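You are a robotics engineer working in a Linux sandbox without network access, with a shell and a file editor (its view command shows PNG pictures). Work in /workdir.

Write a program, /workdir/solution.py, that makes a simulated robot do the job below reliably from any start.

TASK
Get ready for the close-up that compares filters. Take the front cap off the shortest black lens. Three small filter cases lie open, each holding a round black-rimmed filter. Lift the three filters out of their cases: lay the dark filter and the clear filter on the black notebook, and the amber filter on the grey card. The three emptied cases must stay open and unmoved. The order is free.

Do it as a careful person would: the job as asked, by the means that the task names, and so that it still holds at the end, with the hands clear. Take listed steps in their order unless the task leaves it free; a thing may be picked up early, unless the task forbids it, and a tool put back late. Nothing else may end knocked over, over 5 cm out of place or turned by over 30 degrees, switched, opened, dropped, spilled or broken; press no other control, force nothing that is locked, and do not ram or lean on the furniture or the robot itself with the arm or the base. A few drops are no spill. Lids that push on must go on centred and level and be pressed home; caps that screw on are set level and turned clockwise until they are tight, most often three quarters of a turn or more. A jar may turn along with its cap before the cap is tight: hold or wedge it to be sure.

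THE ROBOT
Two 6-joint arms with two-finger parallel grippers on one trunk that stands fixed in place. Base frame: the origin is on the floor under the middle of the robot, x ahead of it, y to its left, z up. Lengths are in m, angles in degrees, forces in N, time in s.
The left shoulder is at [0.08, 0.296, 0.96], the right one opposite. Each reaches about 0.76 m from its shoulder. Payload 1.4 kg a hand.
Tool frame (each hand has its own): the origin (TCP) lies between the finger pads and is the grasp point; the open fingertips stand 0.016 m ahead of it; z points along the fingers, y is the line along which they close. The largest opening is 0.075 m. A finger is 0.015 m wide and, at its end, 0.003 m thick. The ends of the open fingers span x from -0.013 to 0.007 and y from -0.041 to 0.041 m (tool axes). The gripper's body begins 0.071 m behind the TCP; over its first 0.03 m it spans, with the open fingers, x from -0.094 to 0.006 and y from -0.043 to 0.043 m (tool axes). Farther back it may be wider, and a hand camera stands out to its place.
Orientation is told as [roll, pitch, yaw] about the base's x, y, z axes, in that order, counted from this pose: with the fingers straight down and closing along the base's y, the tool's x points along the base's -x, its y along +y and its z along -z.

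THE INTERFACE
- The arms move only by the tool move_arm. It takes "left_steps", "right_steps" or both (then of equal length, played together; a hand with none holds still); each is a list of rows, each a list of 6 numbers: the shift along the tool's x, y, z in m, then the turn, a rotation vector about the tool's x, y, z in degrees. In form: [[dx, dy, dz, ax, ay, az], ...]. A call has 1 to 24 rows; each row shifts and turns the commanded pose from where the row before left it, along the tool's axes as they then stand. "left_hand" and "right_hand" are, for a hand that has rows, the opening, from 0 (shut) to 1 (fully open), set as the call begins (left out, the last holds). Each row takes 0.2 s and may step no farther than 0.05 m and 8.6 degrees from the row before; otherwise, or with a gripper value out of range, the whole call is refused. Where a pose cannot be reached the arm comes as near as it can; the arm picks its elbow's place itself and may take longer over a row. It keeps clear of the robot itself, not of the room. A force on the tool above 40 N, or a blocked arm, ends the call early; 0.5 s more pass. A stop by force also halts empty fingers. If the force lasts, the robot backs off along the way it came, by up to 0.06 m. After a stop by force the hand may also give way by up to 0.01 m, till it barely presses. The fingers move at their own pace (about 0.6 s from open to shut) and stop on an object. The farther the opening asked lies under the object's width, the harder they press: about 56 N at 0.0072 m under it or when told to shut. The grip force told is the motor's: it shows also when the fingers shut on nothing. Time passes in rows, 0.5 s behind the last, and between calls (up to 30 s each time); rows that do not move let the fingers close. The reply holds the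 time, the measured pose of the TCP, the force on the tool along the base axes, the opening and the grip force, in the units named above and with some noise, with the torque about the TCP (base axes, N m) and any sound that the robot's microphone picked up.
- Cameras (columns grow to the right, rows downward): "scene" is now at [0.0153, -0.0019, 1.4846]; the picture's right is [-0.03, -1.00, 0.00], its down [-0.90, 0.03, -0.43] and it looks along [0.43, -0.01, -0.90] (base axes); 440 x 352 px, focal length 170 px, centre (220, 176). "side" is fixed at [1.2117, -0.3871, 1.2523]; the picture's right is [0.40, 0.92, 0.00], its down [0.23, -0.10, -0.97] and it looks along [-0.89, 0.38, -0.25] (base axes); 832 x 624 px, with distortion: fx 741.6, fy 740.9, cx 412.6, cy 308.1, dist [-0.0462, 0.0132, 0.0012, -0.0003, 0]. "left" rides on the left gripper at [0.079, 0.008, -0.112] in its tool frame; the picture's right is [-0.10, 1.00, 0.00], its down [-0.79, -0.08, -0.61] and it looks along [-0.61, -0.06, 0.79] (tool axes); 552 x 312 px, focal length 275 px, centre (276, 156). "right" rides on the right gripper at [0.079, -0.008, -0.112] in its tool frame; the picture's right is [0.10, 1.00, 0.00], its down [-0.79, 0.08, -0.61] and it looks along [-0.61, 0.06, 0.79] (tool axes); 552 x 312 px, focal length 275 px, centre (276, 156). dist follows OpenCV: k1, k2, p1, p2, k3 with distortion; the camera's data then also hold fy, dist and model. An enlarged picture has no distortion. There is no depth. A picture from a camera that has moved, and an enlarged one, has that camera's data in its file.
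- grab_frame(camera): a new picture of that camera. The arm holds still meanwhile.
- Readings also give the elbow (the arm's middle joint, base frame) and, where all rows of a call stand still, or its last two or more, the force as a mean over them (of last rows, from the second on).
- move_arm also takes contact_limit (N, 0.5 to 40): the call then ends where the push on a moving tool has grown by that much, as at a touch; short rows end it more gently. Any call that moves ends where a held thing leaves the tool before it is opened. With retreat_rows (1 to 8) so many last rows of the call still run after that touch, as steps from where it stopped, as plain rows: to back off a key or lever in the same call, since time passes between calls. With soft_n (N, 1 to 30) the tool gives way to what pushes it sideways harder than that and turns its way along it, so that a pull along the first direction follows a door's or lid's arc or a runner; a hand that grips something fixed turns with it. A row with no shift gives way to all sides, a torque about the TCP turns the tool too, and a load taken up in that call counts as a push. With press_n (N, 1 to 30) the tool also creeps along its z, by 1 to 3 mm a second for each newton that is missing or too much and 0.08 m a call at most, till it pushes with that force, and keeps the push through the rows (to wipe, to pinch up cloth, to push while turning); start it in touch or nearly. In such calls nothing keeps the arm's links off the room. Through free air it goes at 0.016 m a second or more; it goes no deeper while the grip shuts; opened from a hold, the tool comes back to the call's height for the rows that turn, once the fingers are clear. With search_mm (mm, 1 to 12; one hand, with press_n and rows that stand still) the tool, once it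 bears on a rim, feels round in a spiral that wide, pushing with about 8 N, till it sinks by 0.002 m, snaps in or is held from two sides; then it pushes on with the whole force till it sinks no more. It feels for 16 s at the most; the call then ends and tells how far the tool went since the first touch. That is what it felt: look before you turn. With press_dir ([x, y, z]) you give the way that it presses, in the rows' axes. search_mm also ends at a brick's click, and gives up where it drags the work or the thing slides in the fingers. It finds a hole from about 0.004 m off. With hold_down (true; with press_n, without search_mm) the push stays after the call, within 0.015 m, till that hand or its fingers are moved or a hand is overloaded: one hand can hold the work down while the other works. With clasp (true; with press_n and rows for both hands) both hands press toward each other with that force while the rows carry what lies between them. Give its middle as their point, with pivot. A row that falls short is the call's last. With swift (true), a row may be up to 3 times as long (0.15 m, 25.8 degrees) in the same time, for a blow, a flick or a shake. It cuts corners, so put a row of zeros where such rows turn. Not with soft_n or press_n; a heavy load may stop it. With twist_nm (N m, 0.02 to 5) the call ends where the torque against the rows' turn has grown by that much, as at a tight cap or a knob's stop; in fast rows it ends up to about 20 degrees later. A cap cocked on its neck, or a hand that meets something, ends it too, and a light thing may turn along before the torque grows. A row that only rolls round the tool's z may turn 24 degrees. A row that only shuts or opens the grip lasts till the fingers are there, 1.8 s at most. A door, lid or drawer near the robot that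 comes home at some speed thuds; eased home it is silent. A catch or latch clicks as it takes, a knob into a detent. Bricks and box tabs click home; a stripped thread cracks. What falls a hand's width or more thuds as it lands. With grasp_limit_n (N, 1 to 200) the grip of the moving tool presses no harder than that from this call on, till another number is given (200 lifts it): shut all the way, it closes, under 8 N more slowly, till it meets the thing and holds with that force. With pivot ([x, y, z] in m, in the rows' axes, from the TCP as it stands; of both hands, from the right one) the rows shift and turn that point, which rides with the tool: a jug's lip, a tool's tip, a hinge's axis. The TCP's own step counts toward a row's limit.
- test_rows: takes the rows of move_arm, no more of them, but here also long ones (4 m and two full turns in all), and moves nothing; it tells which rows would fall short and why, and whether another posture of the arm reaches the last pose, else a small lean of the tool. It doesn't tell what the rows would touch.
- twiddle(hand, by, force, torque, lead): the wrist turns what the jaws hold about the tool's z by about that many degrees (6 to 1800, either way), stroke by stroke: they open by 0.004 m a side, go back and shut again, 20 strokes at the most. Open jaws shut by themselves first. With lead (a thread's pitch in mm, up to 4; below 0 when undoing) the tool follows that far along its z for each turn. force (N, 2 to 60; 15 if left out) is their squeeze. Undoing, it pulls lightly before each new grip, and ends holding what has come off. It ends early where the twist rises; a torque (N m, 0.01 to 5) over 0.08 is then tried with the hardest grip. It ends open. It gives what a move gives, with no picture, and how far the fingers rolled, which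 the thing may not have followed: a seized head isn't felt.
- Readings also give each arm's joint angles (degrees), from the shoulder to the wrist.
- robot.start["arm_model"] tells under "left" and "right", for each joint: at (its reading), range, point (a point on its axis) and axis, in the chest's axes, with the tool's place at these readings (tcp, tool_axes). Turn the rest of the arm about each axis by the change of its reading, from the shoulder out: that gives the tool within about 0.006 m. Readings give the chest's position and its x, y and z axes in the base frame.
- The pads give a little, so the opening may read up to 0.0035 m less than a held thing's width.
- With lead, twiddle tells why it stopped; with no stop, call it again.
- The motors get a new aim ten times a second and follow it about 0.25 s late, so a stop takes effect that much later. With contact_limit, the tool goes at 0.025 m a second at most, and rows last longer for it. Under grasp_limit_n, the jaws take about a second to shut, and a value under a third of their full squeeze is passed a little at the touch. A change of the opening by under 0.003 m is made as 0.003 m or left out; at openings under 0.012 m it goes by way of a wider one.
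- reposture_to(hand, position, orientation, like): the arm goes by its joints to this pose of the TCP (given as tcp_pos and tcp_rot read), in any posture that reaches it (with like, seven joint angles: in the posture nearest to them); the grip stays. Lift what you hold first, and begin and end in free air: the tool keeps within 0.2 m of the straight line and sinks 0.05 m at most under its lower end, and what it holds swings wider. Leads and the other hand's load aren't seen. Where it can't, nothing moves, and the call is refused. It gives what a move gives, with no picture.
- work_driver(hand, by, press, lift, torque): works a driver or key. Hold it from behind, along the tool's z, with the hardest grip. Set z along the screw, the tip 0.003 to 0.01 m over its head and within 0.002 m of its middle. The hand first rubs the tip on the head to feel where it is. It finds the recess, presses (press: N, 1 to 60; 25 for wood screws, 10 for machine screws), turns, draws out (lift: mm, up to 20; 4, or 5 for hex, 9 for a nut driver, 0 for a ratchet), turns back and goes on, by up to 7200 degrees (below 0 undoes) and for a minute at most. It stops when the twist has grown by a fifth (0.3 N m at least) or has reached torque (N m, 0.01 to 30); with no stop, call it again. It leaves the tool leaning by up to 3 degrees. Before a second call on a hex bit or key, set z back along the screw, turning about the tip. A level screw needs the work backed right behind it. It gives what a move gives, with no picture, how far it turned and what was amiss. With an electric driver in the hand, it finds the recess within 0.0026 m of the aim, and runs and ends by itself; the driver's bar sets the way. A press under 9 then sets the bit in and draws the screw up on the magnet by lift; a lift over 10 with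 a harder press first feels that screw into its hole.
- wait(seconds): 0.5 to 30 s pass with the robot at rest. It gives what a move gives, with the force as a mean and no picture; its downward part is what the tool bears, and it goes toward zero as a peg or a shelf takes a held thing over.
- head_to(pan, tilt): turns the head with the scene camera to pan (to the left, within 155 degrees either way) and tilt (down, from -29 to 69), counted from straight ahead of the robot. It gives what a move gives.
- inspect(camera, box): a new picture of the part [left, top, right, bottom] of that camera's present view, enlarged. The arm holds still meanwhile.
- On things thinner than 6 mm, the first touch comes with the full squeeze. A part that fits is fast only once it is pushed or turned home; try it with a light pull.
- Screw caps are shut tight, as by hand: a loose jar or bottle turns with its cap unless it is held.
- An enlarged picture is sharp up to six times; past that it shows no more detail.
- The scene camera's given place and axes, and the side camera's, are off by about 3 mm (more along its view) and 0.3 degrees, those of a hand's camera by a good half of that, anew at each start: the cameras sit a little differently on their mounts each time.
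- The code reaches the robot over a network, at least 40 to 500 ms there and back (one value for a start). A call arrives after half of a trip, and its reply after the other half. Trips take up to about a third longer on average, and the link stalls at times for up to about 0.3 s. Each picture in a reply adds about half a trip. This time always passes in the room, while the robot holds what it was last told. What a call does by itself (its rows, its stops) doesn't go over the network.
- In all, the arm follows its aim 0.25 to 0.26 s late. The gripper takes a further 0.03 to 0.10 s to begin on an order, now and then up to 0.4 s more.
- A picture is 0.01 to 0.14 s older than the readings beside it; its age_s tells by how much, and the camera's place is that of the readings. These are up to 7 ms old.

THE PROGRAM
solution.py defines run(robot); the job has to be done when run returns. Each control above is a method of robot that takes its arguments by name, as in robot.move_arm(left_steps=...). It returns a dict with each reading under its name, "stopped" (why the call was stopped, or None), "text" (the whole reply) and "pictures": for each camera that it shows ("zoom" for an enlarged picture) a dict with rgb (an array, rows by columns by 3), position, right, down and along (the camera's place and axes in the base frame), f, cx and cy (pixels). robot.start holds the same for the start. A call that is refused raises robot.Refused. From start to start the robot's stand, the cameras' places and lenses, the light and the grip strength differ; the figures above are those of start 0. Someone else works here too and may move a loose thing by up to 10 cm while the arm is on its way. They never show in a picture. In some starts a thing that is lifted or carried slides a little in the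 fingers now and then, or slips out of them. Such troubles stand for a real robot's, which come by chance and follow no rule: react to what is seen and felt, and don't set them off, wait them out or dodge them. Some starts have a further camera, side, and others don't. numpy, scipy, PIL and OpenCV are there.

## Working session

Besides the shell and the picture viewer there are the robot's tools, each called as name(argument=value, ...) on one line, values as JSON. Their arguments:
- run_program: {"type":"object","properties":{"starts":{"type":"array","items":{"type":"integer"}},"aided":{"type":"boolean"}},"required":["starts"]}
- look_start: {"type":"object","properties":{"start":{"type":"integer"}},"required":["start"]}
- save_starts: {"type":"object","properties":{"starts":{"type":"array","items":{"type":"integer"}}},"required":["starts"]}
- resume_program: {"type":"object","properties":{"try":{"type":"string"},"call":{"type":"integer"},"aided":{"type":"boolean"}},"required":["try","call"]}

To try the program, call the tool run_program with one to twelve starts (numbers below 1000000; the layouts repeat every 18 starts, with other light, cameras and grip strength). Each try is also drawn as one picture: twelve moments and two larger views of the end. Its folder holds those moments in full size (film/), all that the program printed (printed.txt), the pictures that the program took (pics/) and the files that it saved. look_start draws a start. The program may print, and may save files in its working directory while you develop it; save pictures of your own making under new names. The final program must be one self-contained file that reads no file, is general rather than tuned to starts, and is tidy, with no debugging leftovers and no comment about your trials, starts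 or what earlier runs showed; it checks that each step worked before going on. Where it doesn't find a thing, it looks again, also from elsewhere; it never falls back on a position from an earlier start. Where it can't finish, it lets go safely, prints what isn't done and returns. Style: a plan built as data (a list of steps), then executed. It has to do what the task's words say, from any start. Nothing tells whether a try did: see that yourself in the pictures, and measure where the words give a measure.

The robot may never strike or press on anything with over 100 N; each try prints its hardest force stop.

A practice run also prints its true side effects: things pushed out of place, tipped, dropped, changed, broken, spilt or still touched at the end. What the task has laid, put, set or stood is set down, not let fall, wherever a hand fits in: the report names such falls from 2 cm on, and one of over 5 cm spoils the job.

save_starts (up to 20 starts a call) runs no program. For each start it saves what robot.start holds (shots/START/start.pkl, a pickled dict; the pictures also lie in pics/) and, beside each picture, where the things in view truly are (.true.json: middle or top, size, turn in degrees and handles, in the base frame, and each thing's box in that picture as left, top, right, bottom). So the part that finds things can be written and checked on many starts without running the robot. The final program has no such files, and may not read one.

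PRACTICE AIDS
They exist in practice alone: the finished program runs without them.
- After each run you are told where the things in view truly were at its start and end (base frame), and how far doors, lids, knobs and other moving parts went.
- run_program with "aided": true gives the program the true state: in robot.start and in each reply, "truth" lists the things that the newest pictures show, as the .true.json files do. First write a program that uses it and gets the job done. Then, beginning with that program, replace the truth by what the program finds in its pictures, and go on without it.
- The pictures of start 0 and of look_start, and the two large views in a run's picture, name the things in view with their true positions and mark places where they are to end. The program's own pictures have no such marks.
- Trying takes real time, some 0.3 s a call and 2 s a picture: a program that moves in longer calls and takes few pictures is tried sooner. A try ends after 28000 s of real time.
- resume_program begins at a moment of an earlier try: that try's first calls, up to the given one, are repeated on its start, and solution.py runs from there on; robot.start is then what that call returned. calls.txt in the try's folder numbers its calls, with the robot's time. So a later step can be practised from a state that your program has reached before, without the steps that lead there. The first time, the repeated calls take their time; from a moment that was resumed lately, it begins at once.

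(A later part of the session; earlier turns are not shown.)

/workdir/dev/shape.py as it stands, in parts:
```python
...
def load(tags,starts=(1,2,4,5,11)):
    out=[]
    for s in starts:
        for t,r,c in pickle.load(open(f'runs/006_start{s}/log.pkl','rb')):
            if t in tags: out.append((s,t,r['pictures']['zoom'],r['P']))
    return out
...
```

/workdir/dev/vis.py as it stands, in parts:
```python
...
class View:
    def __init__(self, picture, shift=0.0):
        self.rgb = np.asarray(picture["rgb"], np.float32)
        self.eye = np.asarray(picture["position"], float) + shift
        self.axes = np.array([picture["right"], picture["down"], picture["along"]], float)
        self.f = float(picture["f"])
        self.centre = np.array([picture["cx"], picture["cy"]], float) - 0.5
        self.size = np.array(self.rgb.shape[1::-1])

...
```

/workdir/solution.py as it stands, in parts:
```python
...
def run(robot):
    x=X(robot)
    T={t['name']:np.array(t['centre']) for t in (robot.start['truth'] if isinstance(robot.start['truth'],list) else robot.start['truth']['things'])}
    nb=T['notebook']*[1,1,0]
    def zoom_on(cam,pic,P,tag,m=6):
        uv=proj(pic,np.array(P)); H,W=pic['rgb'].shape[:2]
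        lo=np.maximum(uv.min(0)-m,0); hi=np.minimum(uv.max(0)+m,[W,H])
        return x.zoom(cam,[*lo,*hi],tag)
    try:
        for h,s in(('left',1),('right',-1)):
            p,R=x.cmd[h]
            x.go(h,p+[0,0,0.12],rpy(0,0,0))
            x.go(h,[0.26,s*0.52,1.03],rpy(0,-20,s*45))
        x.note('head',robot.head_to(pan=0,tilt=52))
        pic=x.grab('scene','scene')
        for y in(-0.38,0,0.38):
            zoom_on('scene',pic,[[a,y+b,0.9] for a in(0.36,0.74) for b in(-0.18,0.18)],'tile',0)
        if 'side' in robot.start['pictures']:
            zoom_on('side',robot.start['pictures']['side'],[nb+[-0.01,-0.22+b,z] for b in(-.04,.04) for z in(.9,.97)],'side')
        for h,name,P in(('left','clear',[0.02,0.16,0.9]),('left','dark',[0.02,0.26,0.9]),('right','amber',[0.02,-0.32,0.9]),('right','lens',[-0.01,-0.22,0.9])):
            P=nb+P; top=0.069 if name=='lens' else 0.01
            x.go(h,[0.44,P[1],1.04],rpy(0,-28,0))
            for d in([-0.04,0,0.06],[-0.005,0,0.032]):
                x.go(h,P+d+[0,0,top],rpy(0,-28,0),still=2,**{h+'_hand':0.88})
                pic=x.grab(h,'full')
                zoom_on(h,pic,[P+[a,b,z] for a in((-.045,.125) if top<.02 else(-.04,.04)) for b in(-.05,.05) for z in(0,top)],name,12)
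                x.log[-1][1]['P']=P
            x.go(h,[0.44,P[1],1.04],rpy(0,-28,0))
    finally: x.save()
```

```bash
cd /workdir; cat > dev/p1.py <<'E'
"""Uncap the short lens and lay the three filters out on the notebook and the grey card.

The head camera maps the table. A hand then fits the thing's outline in its own camera, steers
by that fit until its fingertips straddle the rim, carries the thing low and sets it down by
touch. A new map checks every step, and whatever is not in its place is fetched again.
"""
import itertools
from dataclasses import dataclass, field

import cv2
import numpy as np
from scipy.spatial.transform import Rotation

MM = 1e-3
DEG = np.pi / 180
UP = np.array([0.0, 0.0, 1.0])
LEVEL = np.eye(3)


# ---------------------------------------------------------------------------- geometry

def turn(vector):
    return Rotation.from_rotvec(vector).as_matrix()


def turn_vector(matrix):
    return Rotation.from_matrix(matrix).as_rotvec()


def tilt_of(rot):
    """The smallest rotation that takes the vertical to the z axis of rot."""
    axis = np.cross(UP, rot[:, 2])
    return turn(axis / np.sinc(np.arctan2(np.linalg.norm(axis), rot[2, 2]) / np.pi))


def hand_rot(yaw, lean):
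    """Tool axes with the fingers leaning forward from straight down, heading along yaw."""
    return turn(UP * yaw) @ turn([0, -lean, 0]) @ np.diag([-1.0, 1.0, -1.0])


def apart(a, b):
    return float(np.linalg.norm((np.asarray(a) - b)[:2]))


def lathe(*rings):
    """Corners of a convex turned solid from its (radius, height) pairs in mm."""
    a = np.linspace(0, 2 * np.pi, 48, endpoint=False)
    return MM * np.vstack([np.c_[r * np.cos(a), r * np.sin(a), np.full(len(a), z)] for r, z in rings])


def block(xs, ys, zs):
    """Corners of a box from its limits in mm."""
    return MM * np.array(list(itertools.product(xs, ys, zs)), float)


def hull_of(pixels):
    """Corner order, side lengths and outward normals of the convex hull of picture points."""
    order = cv2.convexHull(pixels.astype(np.float32), returnPoints=False)[:, 0]
    sides = np.roll(pixels[order], -1, 0) - pixels[order]
    lengths = np.linalg.norm(sides, axis=1) + 1e-9
    return order, lengths, np.c_[sides[:, 1], -sides[:, 0]] / lengths[:, None]


def depth_in(pixels, corners):
    """How far each picture point lies inside the hull of the corners (negative outside)."""
    order, _, normals = hull_of(corners)
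    return ((corners[order] * normals).sum(1) - pixels @ normals.T).min(1)


# ---------------------------------------------------------------------------- shapes

@dataclass
class Shape:
    """Convex solids standing on z = 0, and how the fingers take the disc on top of them."""
    solids: list
    top: float
    grip_height: float = 0.0
    opening: float = 0.0


DISC_RADIUS = 30.2 * MM
CASE_PAD = (75.6 * MM, 67.6 * MM)
CASE_LABEL = block((43, 116), (-33, 10), (2, 8))
CASE_SOLIDS = [block((-37.8, 37.8), (-33.8, 33.8), (1.85, 3)), lathe((34.4, 3), (34.4, 5.9))]
LENS_SOLIDS = [lathe((33.5, 0), (33.5, 14)), lathe((31, 14), (36.6, 23), (36.6, 44)),
               lathe((36.9, 44.5), (36.9, 53.6)), lathe((35.2, 53), (35.2, 58), (34.3, 59.8)),
               lathe((32.4, 59), (32.4, 63))]
LENS_RADIUS = 38 * MM

CASED_FILTER = Shape(CASE_SOLIDS + [lathe((30.2, 5), (30.2, 10.3))], 10.3 * MM, 6.3 * MM, 66 * MM)
LOOSE_FILTER = Shape([lathe((29, 0), (30.2, 2), (30.2, 7.3))], 7.3 * MM, 2 * MM, 72 * MM)
CAPPED_LENS = Shape(LENS_SOLIDS + [lathe((30, 63), (30, 66.9), (27.5, 69))], 69 * MM, 64.3 * MM, 72 * MM)
LOOSE_CAP = Shape([lathe((28.5, 0), (30, 2), (30, 5.9), (27.5, 8))], 8 * MM, 2 * MM, 72 * MM)

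BOARD_SIZES = {"notebook": np.array([210, 150, 13]) * MM, "grey card": np.array([130, 100, 2]) * MM}
FILTERS = ("dark filter", "clear filter", "amber filter")
CAP = "front cap"

# The hand in its tool frame. TIP lies midway between the lowest corners of the leaning fingers.
TIP = np.array([4.5, 0, 15.4]) * MM
FULL_OPENING = 75 * MM
FINGER_END = MM * np.array([[4.5, 0, 15.4], [-6.4, 0, 15.5], [-29.3, 0, -10.4], [4.5, 0, -10.4],
                            [4.5, 2.76, 15.4], [4.5, 7.38, -10.4]]) - TIP
FINGER_ROOT = np.vstack([FINGER_END[[2, 3, 5]], block((-75, 5), (0, 28), (-70, -58)) - TIP])
HAND_BODY = block((-94, 6), (-65, 65), (-101, -64)) - TIP
HAND_CAMERA = block((64, 100), (-26, 26), (-140, -100)) - TIP


def both_fingers(part, opening):
    return [(part + [0, opening / 2, 0]) * [1, side, 1] for side in (1, -1)]


@dataclass
class Thing:
    """Something seen on the table: pos is the middle of its foot, in the base frame."""
    pos: np.ndarray
    yaw: float = 0.0
    shape: Shape = None

    @property
    def rot(self):
        return turn(UP * self.yaw)

    def local(self, points):
        return (points - self.pos) @ self.rot


# ---------------------------------------------------------------------------- pictures

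class View:
    """A picture with its pinhole camera."""

    def __init__(self, rgb, eye, axes, f, centre):
        self.rgb, self.eye, self.axes, self.f, self.centre = rgb, eye, axes, f, centre
        self.size = np.array(rgb.shape[1::-1])

    @classmethod
    def of(cls, picture):
        return cls(np.asarray(picture["rgb"], np.float32), np.array(picture["position"], float),
                   np.array([picture["right"], picture["down"], picture["along"]], float),
                   float(picture["f"]), np.array([picture["cx"], picture["cy"]], float) - 0.5)

    def project(self, points):
        local = (points - self.eye) @ self.axes.T
        return self.centre + self.f * local[..., :2] / np.maximum(local[..., 2:], 5 * MM)

    def scale(self, point):
        """Pixels a metre at that point."""
        return self.f / max((point - self.eye) @ self.axes[2], 5 * MM)

    def margin(self, pixels):
        return np.minimum(pixels, self.size - 1 - pixels).min(-1)

    def box_round(self, points):
        """The part of the picture that holds the points, or None if they are out of view."""
        pixels = self.project(points)
        low, high = np.maximum(pixels.min(0), 0), np.minimum(pixels.max(0), self.size)
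        return [int(v) for v in (*low, *high)] if (high - low).min() > 12 else None

    def edge_image(self, point, on_black=False):
        """Brightness in which black things stand out from their ground, without thin glints."""
        width = int(round(MM * self.scale(point))) | 1
        image = np.log(self.rgb.sum(2) + 20) if on_black else self.rgb[..., 0] - 0.3 * self.rgb[..., 2]
        return cv2.morphologyEx(image, cv2.MORPH_OPEN, np.ones((width, width), np.uint8))


def sample(image, pixels):
    pixels = np.asarray(pixels, np.float32)
    flat = pixels.reshape(len(pixels), -1, 2)
    values = cv2.remap(image, flat[..., 0], flat[..., 1], cv2.INTER_LINEAR, borderMode=cv2.BORDER_REPLICATE)
    return values.reshape(pixels.shape[:-1] + image.shape[2:])


def paint(image, pixels, value):
    cv2.fillConvexPoly(image, cv2.convexHull(np.clip(pixels, -3e4, 3e4).astype(np.int32)), value)


class Outline:
    """Fits the outline of dark solids to the edges in a picture."""

    def __init__(self, view, image, solids, hidden=(), usable=None):
        self.view, self.image, self.solids, self.usable = view, image, solids, usable
        self.hidden = [view.project(solid) for solid in hidden]

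    def points(self, rot, pos, spacing=1.5 * MM, occluded=True):
        """Points on the visible outline, in the solids' frame, with their normals in the picture."""
        view, scale = self.view, self.view.scale(pos)
        flat = [view.project(solid @ rot.T + pos) for solid in self.solids]
        points, normals = [], []
        for solid, own in zip(self.solids, flat):
            order, lengths, outward = hull_of(own)
            ends = np.cumsum(lengths)
            along = np.linspace(0, ends[-1], min(int(ends[-1] / (spacing * scale)), 600) + 3)[1:-1]
            side = np.searchsorted(ends, along)
            share = ((ends[side] - along) / lengths[side])[:, None]
            rim = share * solid[order[side]] + (1 - share) * solid[np.roll(order, -1)[side]]
            pixels = view.project(rim @ rot.T + pos)
            keep = view.margin(pixels) > 3
            for other in flat:
                if other is not own:
                    keep &= depth_in(pixels, other) < 0
            for other in self.hidden if occluded else ():
                keep &= depth_in(pixels, other) < -1.5 * MM * scale
            if self.usable:
                keep &= self.usable(rim)
            points.append(rim[keep])
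            normals.append(outward[side][keep])
        return np.vstack(points), np.vstack(normals)

    def slide(self, rot, pos, reach):
        """The position within reach, across the view, at which the outline meets the most edge."""
        view, scale = self.view, self.view.scale(pos)
        points, normals = self.points(rot, pos, 3 * MM, occluded=False)
        if len(points) < 10:
            return pos
        smooth = cv2.GaussianBlur(self.image, (0, 0), max(1.0, MM * scale))
        gradient = np.dstack([cv2.Sobel(smooth, cv2.CV_32F, *order) for order in ((1, 0), (0, 1))])
        gradient /= np.linalg.norm(gradient, axis=2, keepdims=True) + 0.4 * np.percentile(abs(gradient), 98) + 1e-6
        for other in self.hidden:
            paint(gradient, other, (0, 0))
        steps = np.arange(-reach, reach + MM / 2, MM)
        shifts = np.array(list(itertools.product(steps, steps)))
        met = sample(gradient, view.project(points @ rot.T + pos) + shifts[:, None] * scale)
        return pos + shifts[np.argmax((met * normals).sum((1, 2)))] @ view.axes[:2]

    @staticmethod
    def edges(image, pixels, normals, reach):
        """Distance along each normal to the best dark-to-light step, and that step's strength."""
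        steps = np.arange(-np.ceil(reach) - 1, np.ceil(reach) + 1.1, 0.5)
        profile = sample(image, pixels[:, None] + steps[:, None] * normals[:, None])
        slope, steps = profile[:, 2:] - profile[:, :-2], steps[1:-1]
        best = np.argmax((slope * np.exp(-0.5 * (steps / reach) ** 2))[:, 1:-1], 1) + 1
        before, peak, after = (slope[np.arange(len(best)), best + k] for k in (-1, 0, 1))
        fine = np.clip(0.5 * (before - after) / np.minimum(before - 2 * peak + after, -1e-6), -1, 1)
        return steps[best] + 0.5 * fine, np.where((peak >= before) & (peak >= after), np.maximum(peak, 0), 0)

    def fit(self, rot, pos, spread, reaches=(5, 4, 3, 2, 1.5, 1, 1)):
        """Refine a pose whose shift and turn are uncertain by spread.

        Returns rot, pos and the share of the outline that lies on an edge.
        """
        view, scale, spread = self.view, self.view.scale(pos), np.asarray(spread, float)
        image = cv2.GaussianBlur(self.image, (0, 0), max(0.7, 0.25 * MM * scale))
        moved, support = np.zeros(6), 0.0
        for reach in reaches:
            now_rot, now_pos = turn(moved[3:]) @ rot, pos + moved[:3]
            points, normals = self.points(now_rot, now_pos)
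            if len(points) < 20:
                return rot, pos, 0.0
            arms = points @ now_rot.T
            pixels = view.project(arms + now_pos)
            offsets, strength = self.edges(image, pixels, normals, max(reach * MM * scale, 2.0))
            weights = np.clip(strength / (0.6 * np.percentile(strength, 75) + 1e-6), 0, 1) ** 2
            shift = np.stack([((view.project(arms + now_pos + 1e-5 * axis) - pixels) * normals).sum(1)
                              for axis in np.eye(3)], 1) / 1e-5
            jacobian = np.c_[shift, np.cross(arms, shift)]
            noise, step = max(reach * MM * scale / 3, 0.5), np.zeros(6)
            for _ in range(5):
                miss = (offsets - jacobian @ step) / noise
                trust = weights / (1 + miss ** 2) / (2 * noise) ** 2
                step = np.linalg.solve(jacobian.T @ (jacobian * trust[:, None]) + np.diag(spread ** -2),
                                       jacobian.T @ (trust * offsets) - moved / spread ** 2)
            moved += step
            support = float(np.mean((abs(miss) < 2) & (weights > 0.1)))
        return turn(moved[3:]) @ rot, pos + moved[:3], support


def against_wood(rgb):
    """The picture's colours relative to the table's wood, which undoes exposure and colour cast."""
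    small = rgb[::3, ::3].reshape(-1, 3)
    wood = (small[:, 0] > 1.35 * small[:, 2]) & (small[:, 0] > 70)
    if wood.sum() < 50:
        return rgb / np.float32([200, 165, 95])
    lit = small[wood][:, 0] >= np.percentile(small[wood][:, 0], 30)
    return rgb / np.median(small[wood][lit], 0)


def lightness(relative):
    return relative[..., :2].mean(-1)


def greyness(relative):
    """About 0 on wood, lit or shaded, and about 0.75 on white, grey or black."""
    return np.log((relative[..., 2] + 0.03) / (relative[..., 0] + 0.03))


def is_wood(relative):
    return (greyness(relative) < 0.36) & (lightness(relative) > 0.2)


def glass_kind(relative):
    """Which filter has this colour, seen over a light ground."""
    if lightness(relative) < 0.2:
        return "dark filter"
    return "amber filter" if greyness(relative) < 0.42 else "clear filter"


# ---------------------------------------------------------------------------- the table's map

class TableMap(View):
    """Pictures from one viewpoint, redrawn as the table seen from above at 1 mm a pixel."""

    NEAR, FAR, HALF_WIDTH = 0.30, 0.78, 0.62
    COARSE = 2

    def __init__(self, views, height, hidden=()):
        self.height = height
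        eye = views[0].eye
        rows, columns = round((self.FAR - self.NEAR) / MM), round(2 * self.HALF_WIDTH / MM)
        super().__init__(np.ones((rows, columns, 3), np.float32), eye,
                         np.array([[0, -1.0, 0], [-1.0, 0, 0], [0, 0, -1.0]]), (eye[2] - height) / MM,
                         np.array([self.HALF_WIDTH - eye[1], self.FAR - eye[0]]) / MM)
        self.ground = self.point(np.stack(np.meshgrid(np.arange(columns), np.arange(rows)), -1))
        best = np.zeros((rows, columns))
        for view in views:
            seen = np.ones(view.rgb.shape[:2], np.float32)
            for solid in hidden:
                paint(seen, view.project(solid), 0)
            pixels = view.project(self.ground)
            margin = view.margin(pixels) * (sample(seen, pixels) > 0.99)
            better = margin > best
            self.rgb[better] = sample(against_wood(view.rgb), pixels)[better]
            best[better] = margin[better]
        self.known = best > 0
        self.smooth = cv2.GaussianBlur(self.rgb, (0, 0), 1.0)
        self.wood = is_wood(self.smooth)

    def point(self, pixels, above=0.0):
        """The point at that height over the table which shows at these pixels."""
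        rays = np.concatenate([(pixels - self.centre) / self.f, np.ones(np.shape(pixels)[:-1] + (1,))], -1)
        return self.eye + rays @ self.axes * (self.eye[2] - self.height - above)

    def evidence(self, mask, ignore=()):
        """A mask at coarse scale: +1 where it holds, -1 where not, 0 where nothing can be told."""
        signed = np.where(mask, 1, -1).astype(np.float32) * self.known
        for solid in ignore:
            paint(signed, self.project(solid), 0)
        return cv2.resize(signed, None, fx=1 / self.COARSE, fy=1 / self.COARSE, interpolation=cv2.INTER_AREA)

    def match(self, layers, yaws, radius, above, count):
        """Best poses of a pattern. layers(x, y) gives (evidence, region, weight) in the thing's frame."""
        steps = np.arange(-radius, radius + MM, self.COARSE * MM)
        steps = (steps - steps.mean()) * (self.eye[2] - self.height - above) / (self.eye[2] - self.height)
        x, y = np.meshgrid(-steps, -steps, indexing="ij")
        scores = []
        for yaw in yaws:
            parts = layers(x * np.cos(yaw) + y * np.sin(yaw), y * np.cos(yaw) - x * np.sin(yaw))
            scores.append(sum(cv2.filter2D(evidence, -1, np.float32(region * weight / region.sum()),
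                                           borderType=cv2.BORDER_CONSTANT) for evidence, region, weight in parts))
        best, which = np.max(scores, 0), np.argmax(scores, 0)
        found = []
        for _ in range(count):
            row, column = np.unravel_index(np.argmax(best), best.shape)
            pos = self.point((np.array([column, row]) + 0.5) * self.COARSE - 0.5, above) - above * UP
            found.append((float(best[row, column]), Thing(pos, float(yaws[which[row, column]]))))
            cv2.circle(best, (int(column), int(row)), 60 // self.COARSE, -1, -1)
        return found

    def find_board(self, name, ignore=()):
        length, width, thickness = BOARD_SIZES[name]
        light = lightness(self.smooth)
        shade = light < 0.5 if name == "notebook" else (light > 0.22) & (light < 1.05)
        inside, other = self.evidence(~self.wood & shade), self.evidence(~self.wood, ignore)

        def layers(x, y):
            out = np.maximum(abs(x) - length / 2, abs(y) - width / 2)
            return [(inside, out < 0, 0.3), (other, (out < 0) & (out > -10 * MM), 0.3),
                    (other, (out > 0) & (out < 10 * MM), -0.4)]

        (score, board), = self.match(layers, np.arange(-90, 90, 4) * DEG, 0.15, thickness / 2, 1)
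        return board if score > 0.6 else None

    def find_cases(self):
        light = lightness(self.smooth)
        black = self.evidence(~self.wood & (light < 0.36))
        white = self.evidence(~self.wood & (light > 0.42))
        low, high = CASE_LABEL.min(0), CASE_LABEL.max(0)

        def layers(x, y):
            out = np.maximum(abs(x) - CASE_PAD[0] / 2, abs(y) - CASE_PAD[1] / 2)
            label = np.maximum(np.maximum(low[0] - x, x - high[0]), np.maximum(low[1] - y, y - high[1]))
            return [(black, (out < 0) & (np.hypot(x, y) > DISC_RADIUS), 0.4),
                    (black, (out > 3 * MM) & (out < 11 * MM), -0.25), (white, label < 0, 0.25),
                    (white, (label > 3 * MM) & (label < 11 * MM), -0.1)]

        cases = []
        for score, case in self.match(layers, np.arange(-180, 180, 6) * DEG, 0.135, 3 * MM, len(FILTERS)):
            if score > 0.6:
                rot, pos, support = self.outline(CASED_FILTER).fit(
                    case.rot, case.pos, [4 * MM, 4 * MM, 1e-5, 1e-5, 1e-5, 5 * DEG], (3, 2, 2))
                cases.append(Thing(pos, turn_vector(rot)[2], CASED_FILTER) if support > 0.4
                             else Thing(case.pos, case.yaw, CASED_FILTER))
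        return cases

    def find_lens(self, ignore):
        """The short lens; a taller one does not fit its outline."""
        black = self.evidence(~self.wood & (lightness(self.smooth) < 0.3), ignore)
        outline, best = self.outline(CAPPED_LENS), (0.45, None)
        for score, blob in self.match(lambda x, y: [(black, np.hypot(x, y) < LENS_RADIUS, 1.0)],
                                      [0.0], 0.05, CAPPED_LENS.top / 2, 5):
            if score > 0.5:
                _, pos, support = outline.fit(LEVEL, outline.slide(LEVEL, blob.pos, 25 * MM),
                                              [4 * MM, 4 * MM] + [1e-5] * 4, (3, 3, 3))
                if support > best[0]:
                    best = (support, Thing(pos, 0.0, CAPPED_LENS))
        return best[1]

    def find_rings(self):
        """Black rims of a filter's size, as (contrast, point on the table where they show)."""
        light = cv2.GaussianBlur(np.log(lightness(self.rgb) + 0.02), (0, 0), 0.8)
        light[~self.known] = np.nan
        pad, step = 45, self.COARSE
        padded = np.pad(light, pad, constant_values=np.nan)

        def at(radius, angle):
            row, column = pad + round(radius * np.sin(angle)), pad + round(radius * np.cos(angle))
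            return padded[row:row + len(light):step, column:column + light.shape[1]:step]

        contrast = []
        for sector in np.arange(0, 360, 22.5):
            contrast.append(np.mean([(at(35, a) + at(37, a) - at(28, a) - at(29, a)) / 2
                                     for a in (sector + np.array([-7.5, 0, 7.5])) * DEG], 0))
        ranked = np.sort(np.nan_to_num(contrast), 0)
        score = np.float32(ranked[2:9].mean(0))
        rings = []
        for _ in range(10):
            row, column = np.unravel_index(np.argmax(score), score.shape)
            rings.append((float(score[row, column]), np.array([column, row], float) * step))
            cv2.circle(score, (int(column), int(row)), 25 // step, -1, -1)
        return rings

    def colours(self, centre, inner, outer):
        """The colours on a level annulus round a point."""
        a = np.arange(0, 360, 7.5) * DEG
        radii = np.linspace(inner, outer, 8)[:, None, None]
        return sample(self.rgb, self.project(centre + radii * np.c_[np.cos(a), np.sin(a), 0 * a])).reshape(-1, 3)

    def outline(self, shape):
        return Outline(self, self.rgb[..., 0] - 0.15 * self.rgb[..., 2], shape.solids)
E
cat > /tmp/t6.py <<'E'
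import pickle,time,sys
exec(open('dev/p1.py').read())
np.set_printoptions(suppress=True,linewidth=200,precision=4)
for s in(1,2,4,5,11):
    L=pickle.load(open(f'runs/006_start{s}/log.pkl','rb'))
    t=time.time()
    M=TableMap([View.of(r['pictures']['zoom']) for t_,r,c in L if t_=='tile'],0.9)
    om=M.match
    def mm(*a):
        f=om(*a); print('  scores',np.round([x[0] for x in f],2),end=''); return f
    M.match=mm
    nb=M.find_board('notebook'); ig=[block((-110,110),(-80,80),(0,13))@nb.rot.T+nb.pos]
    cd=M.find_board('grey card',ig); cs=M.find_cases(); ln=M.find_lens(ig); R=M.find_rings()
    print('\n',s,round(time.time()-t,1),nb.pos,round(nb.yaw/DEG),cd.pos,round(cd.yaw/DEG),ln.pos)
    for c in cs:
        col=np.median(M.colours(c.pos+3*MM*UP,0.003,.018),0); print('   ',c.pos,round(c.yaw/DEG,1),col,round(lightness(col),2),round(greyness(col),2),glass_kind(col))
    print('   ',[(round(a,2),np.round(M.point(p,.007)[:2],3).tolist()) for a,p in R[:6]])
E
python3 /tmp/t6.py
```

```text
  scores [0.85]  scores [0.91]  scores [0.8  0.77 0.75]  scores [1. 1. 1. 1. 1.]
 1 8.1 [0.4885 0.047  0.9   ] 2 [ 0.4887 -0.3898  0.9   ] -90 [0.4663 0.5624 0.9   ]
    [ 0.5063 -0.2693  0.9   ] 0.0 [0.4804 0.4564 0.5257] 0.47 0.09 amber filter
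    [0.5065 0.2089 0.9   ] -0.3 [0.8282 0.9843 1.5071] 0.91 0.58 clear filter
    [0.506  0.3081 0.9   ] -0.0 [0.0577 0.0771 0.1515] 0.07 0.73 dark filter
    [(0.82, [0.51, 0.304]), (0.63, [0.506, -0.269]), (0.56, [0.471, -0.166]), (0.5, [0.506, 0.208]), (0.21, [0.493, -0.176]), (0.17, [0.568, 0.0])]
  scores [0.85]  scores [0.87]  scores [0.78 0.73 0.72]  scores [0.68 0.61 0.39 0.39 0.39]
 2 8.3 [0.5399 0.1004 0.9   ] 2 [ 0.5406 -0.3339  0.9   ] -90 [ 0.5291 -0.1165  0.9   ]
    [ 0.5581 -0.2153  0.9   ] 0.5 [0.6245 0.5898 0.677 ] 0.61 0.08 amber filter
    [0.559  0.2624 0.9   ] 0.4 [0.8204 0.9712 1.5256] 0.9 0.6 clear filter
    [0.5588 0.3622 0.9   ] 0.4 [0.0522 0.0974 0.2844] 0.07 1.34 dark filter
    [(0.79, [0.564, 0.358]), (0.63, [0.558, -0.215]), (0.51, [0.56, 0.261]), (0.48, [0.522, -0.115]), (0.26, [0.589, -0.13]), (0.22, [0.554, -0.132])]
  scores [0.85]  scores [0.95]  scores [0.83 0.79 0.78]  scores [1. 1. 1. 1. 1.]
 4 8.6 [0.4904 0.047  0.9   ] 2 [ 0.4927 -0.3918  0.9   ] -90 [0.4693 0.564  0.9   ]
    [ 0.5102 -0.2705  0.9   ] 0.0 [0.5819 0.5536 0.6351] 0.57 0.08 amber filter
    [0.5081 0.209  0.9   ] 0.2 [0.8187 0.98   1.5301] 0.9 0.61 clear filter
    [0.5074 0.3086 0.9   ] 0.7 [0.0502 0.0741 0.1529] 0.06 0.82 dark filter
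    [(0.85, [0.512, 0.306]), (0.66, [0.51, -0.269]), (0.51, [0.508, 0.21]), (0.5, [0.475, -0.166]), (0.19, [0.536, -0.19]), (0.17, [0.496, -0.176])]
  scores [0.79]  scores [0.96]  scores [0.85 0.81 0.81]  scores [0.77 0.7  0.3  0.27 0.27]
 5 8.2 [0.5478 0.0984 0.9   ] 2 [ 0.5446 -0.3459  0.9   ] -90 [ 0.5367 -0.1237  0.9   ]
    [ 0.5649 -0.224   0.9   ] -0.2 [0.6218 0.5887 0.6889] 0.61 0.1 amber filter
    [0.5661 0.2617 0.9   ] 0.1 [0.8158 0.968  1.5133] 0.89 0.6 clear filter
    [0.5666 0.3633 0.9   ] 0.0 [0.0469 0.0945 0.2843] 0.07 1.41 dark filter
    [(0.81, [0.57, 0.36]), (0.63, [0.564, -0.223]), (0.56, [0.566, 0.261]), (0.52, [0.528, -0.121]), (0.22, [0.595, -0.142]), (0.17, [0.552, -0.127])]
  scores [0.85]  scores [0.89]  scores [0.77 0.72 0.72]  scores [0.72 0.6  0.4  0.39 0.39]
 11 8.3 [0.5399 0.1024 0.9   ] 2 [ 0.5406 -0.3339  0.9   ] -90 [ 0.5298 -0.1152  0.9   ]
    [ 0.5591 -0.2146  0.9   ] -0.5 [0.6185 0.5864 0.6747] 0.6 0.08 amber filter
    [0.5564 0.3633 0.9   ] 0.9 [0.0431 0.0872 0.2703] 0.07 1.41 dark filter
    [0.5566 0.2626 0.9   ] 0.2 [0.8226 0.973  1.526 ] 0.9 0.6 clear filter
    [(0.83, [0.562, 0.36]), (0.63, [0.56, -0.213]), (0.49, [0.522, -0.115]), (0.44, [0.556, 0.263]), (0.22, [0.591, -0.13]), (0.21, [0.546, -0.119])]
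```

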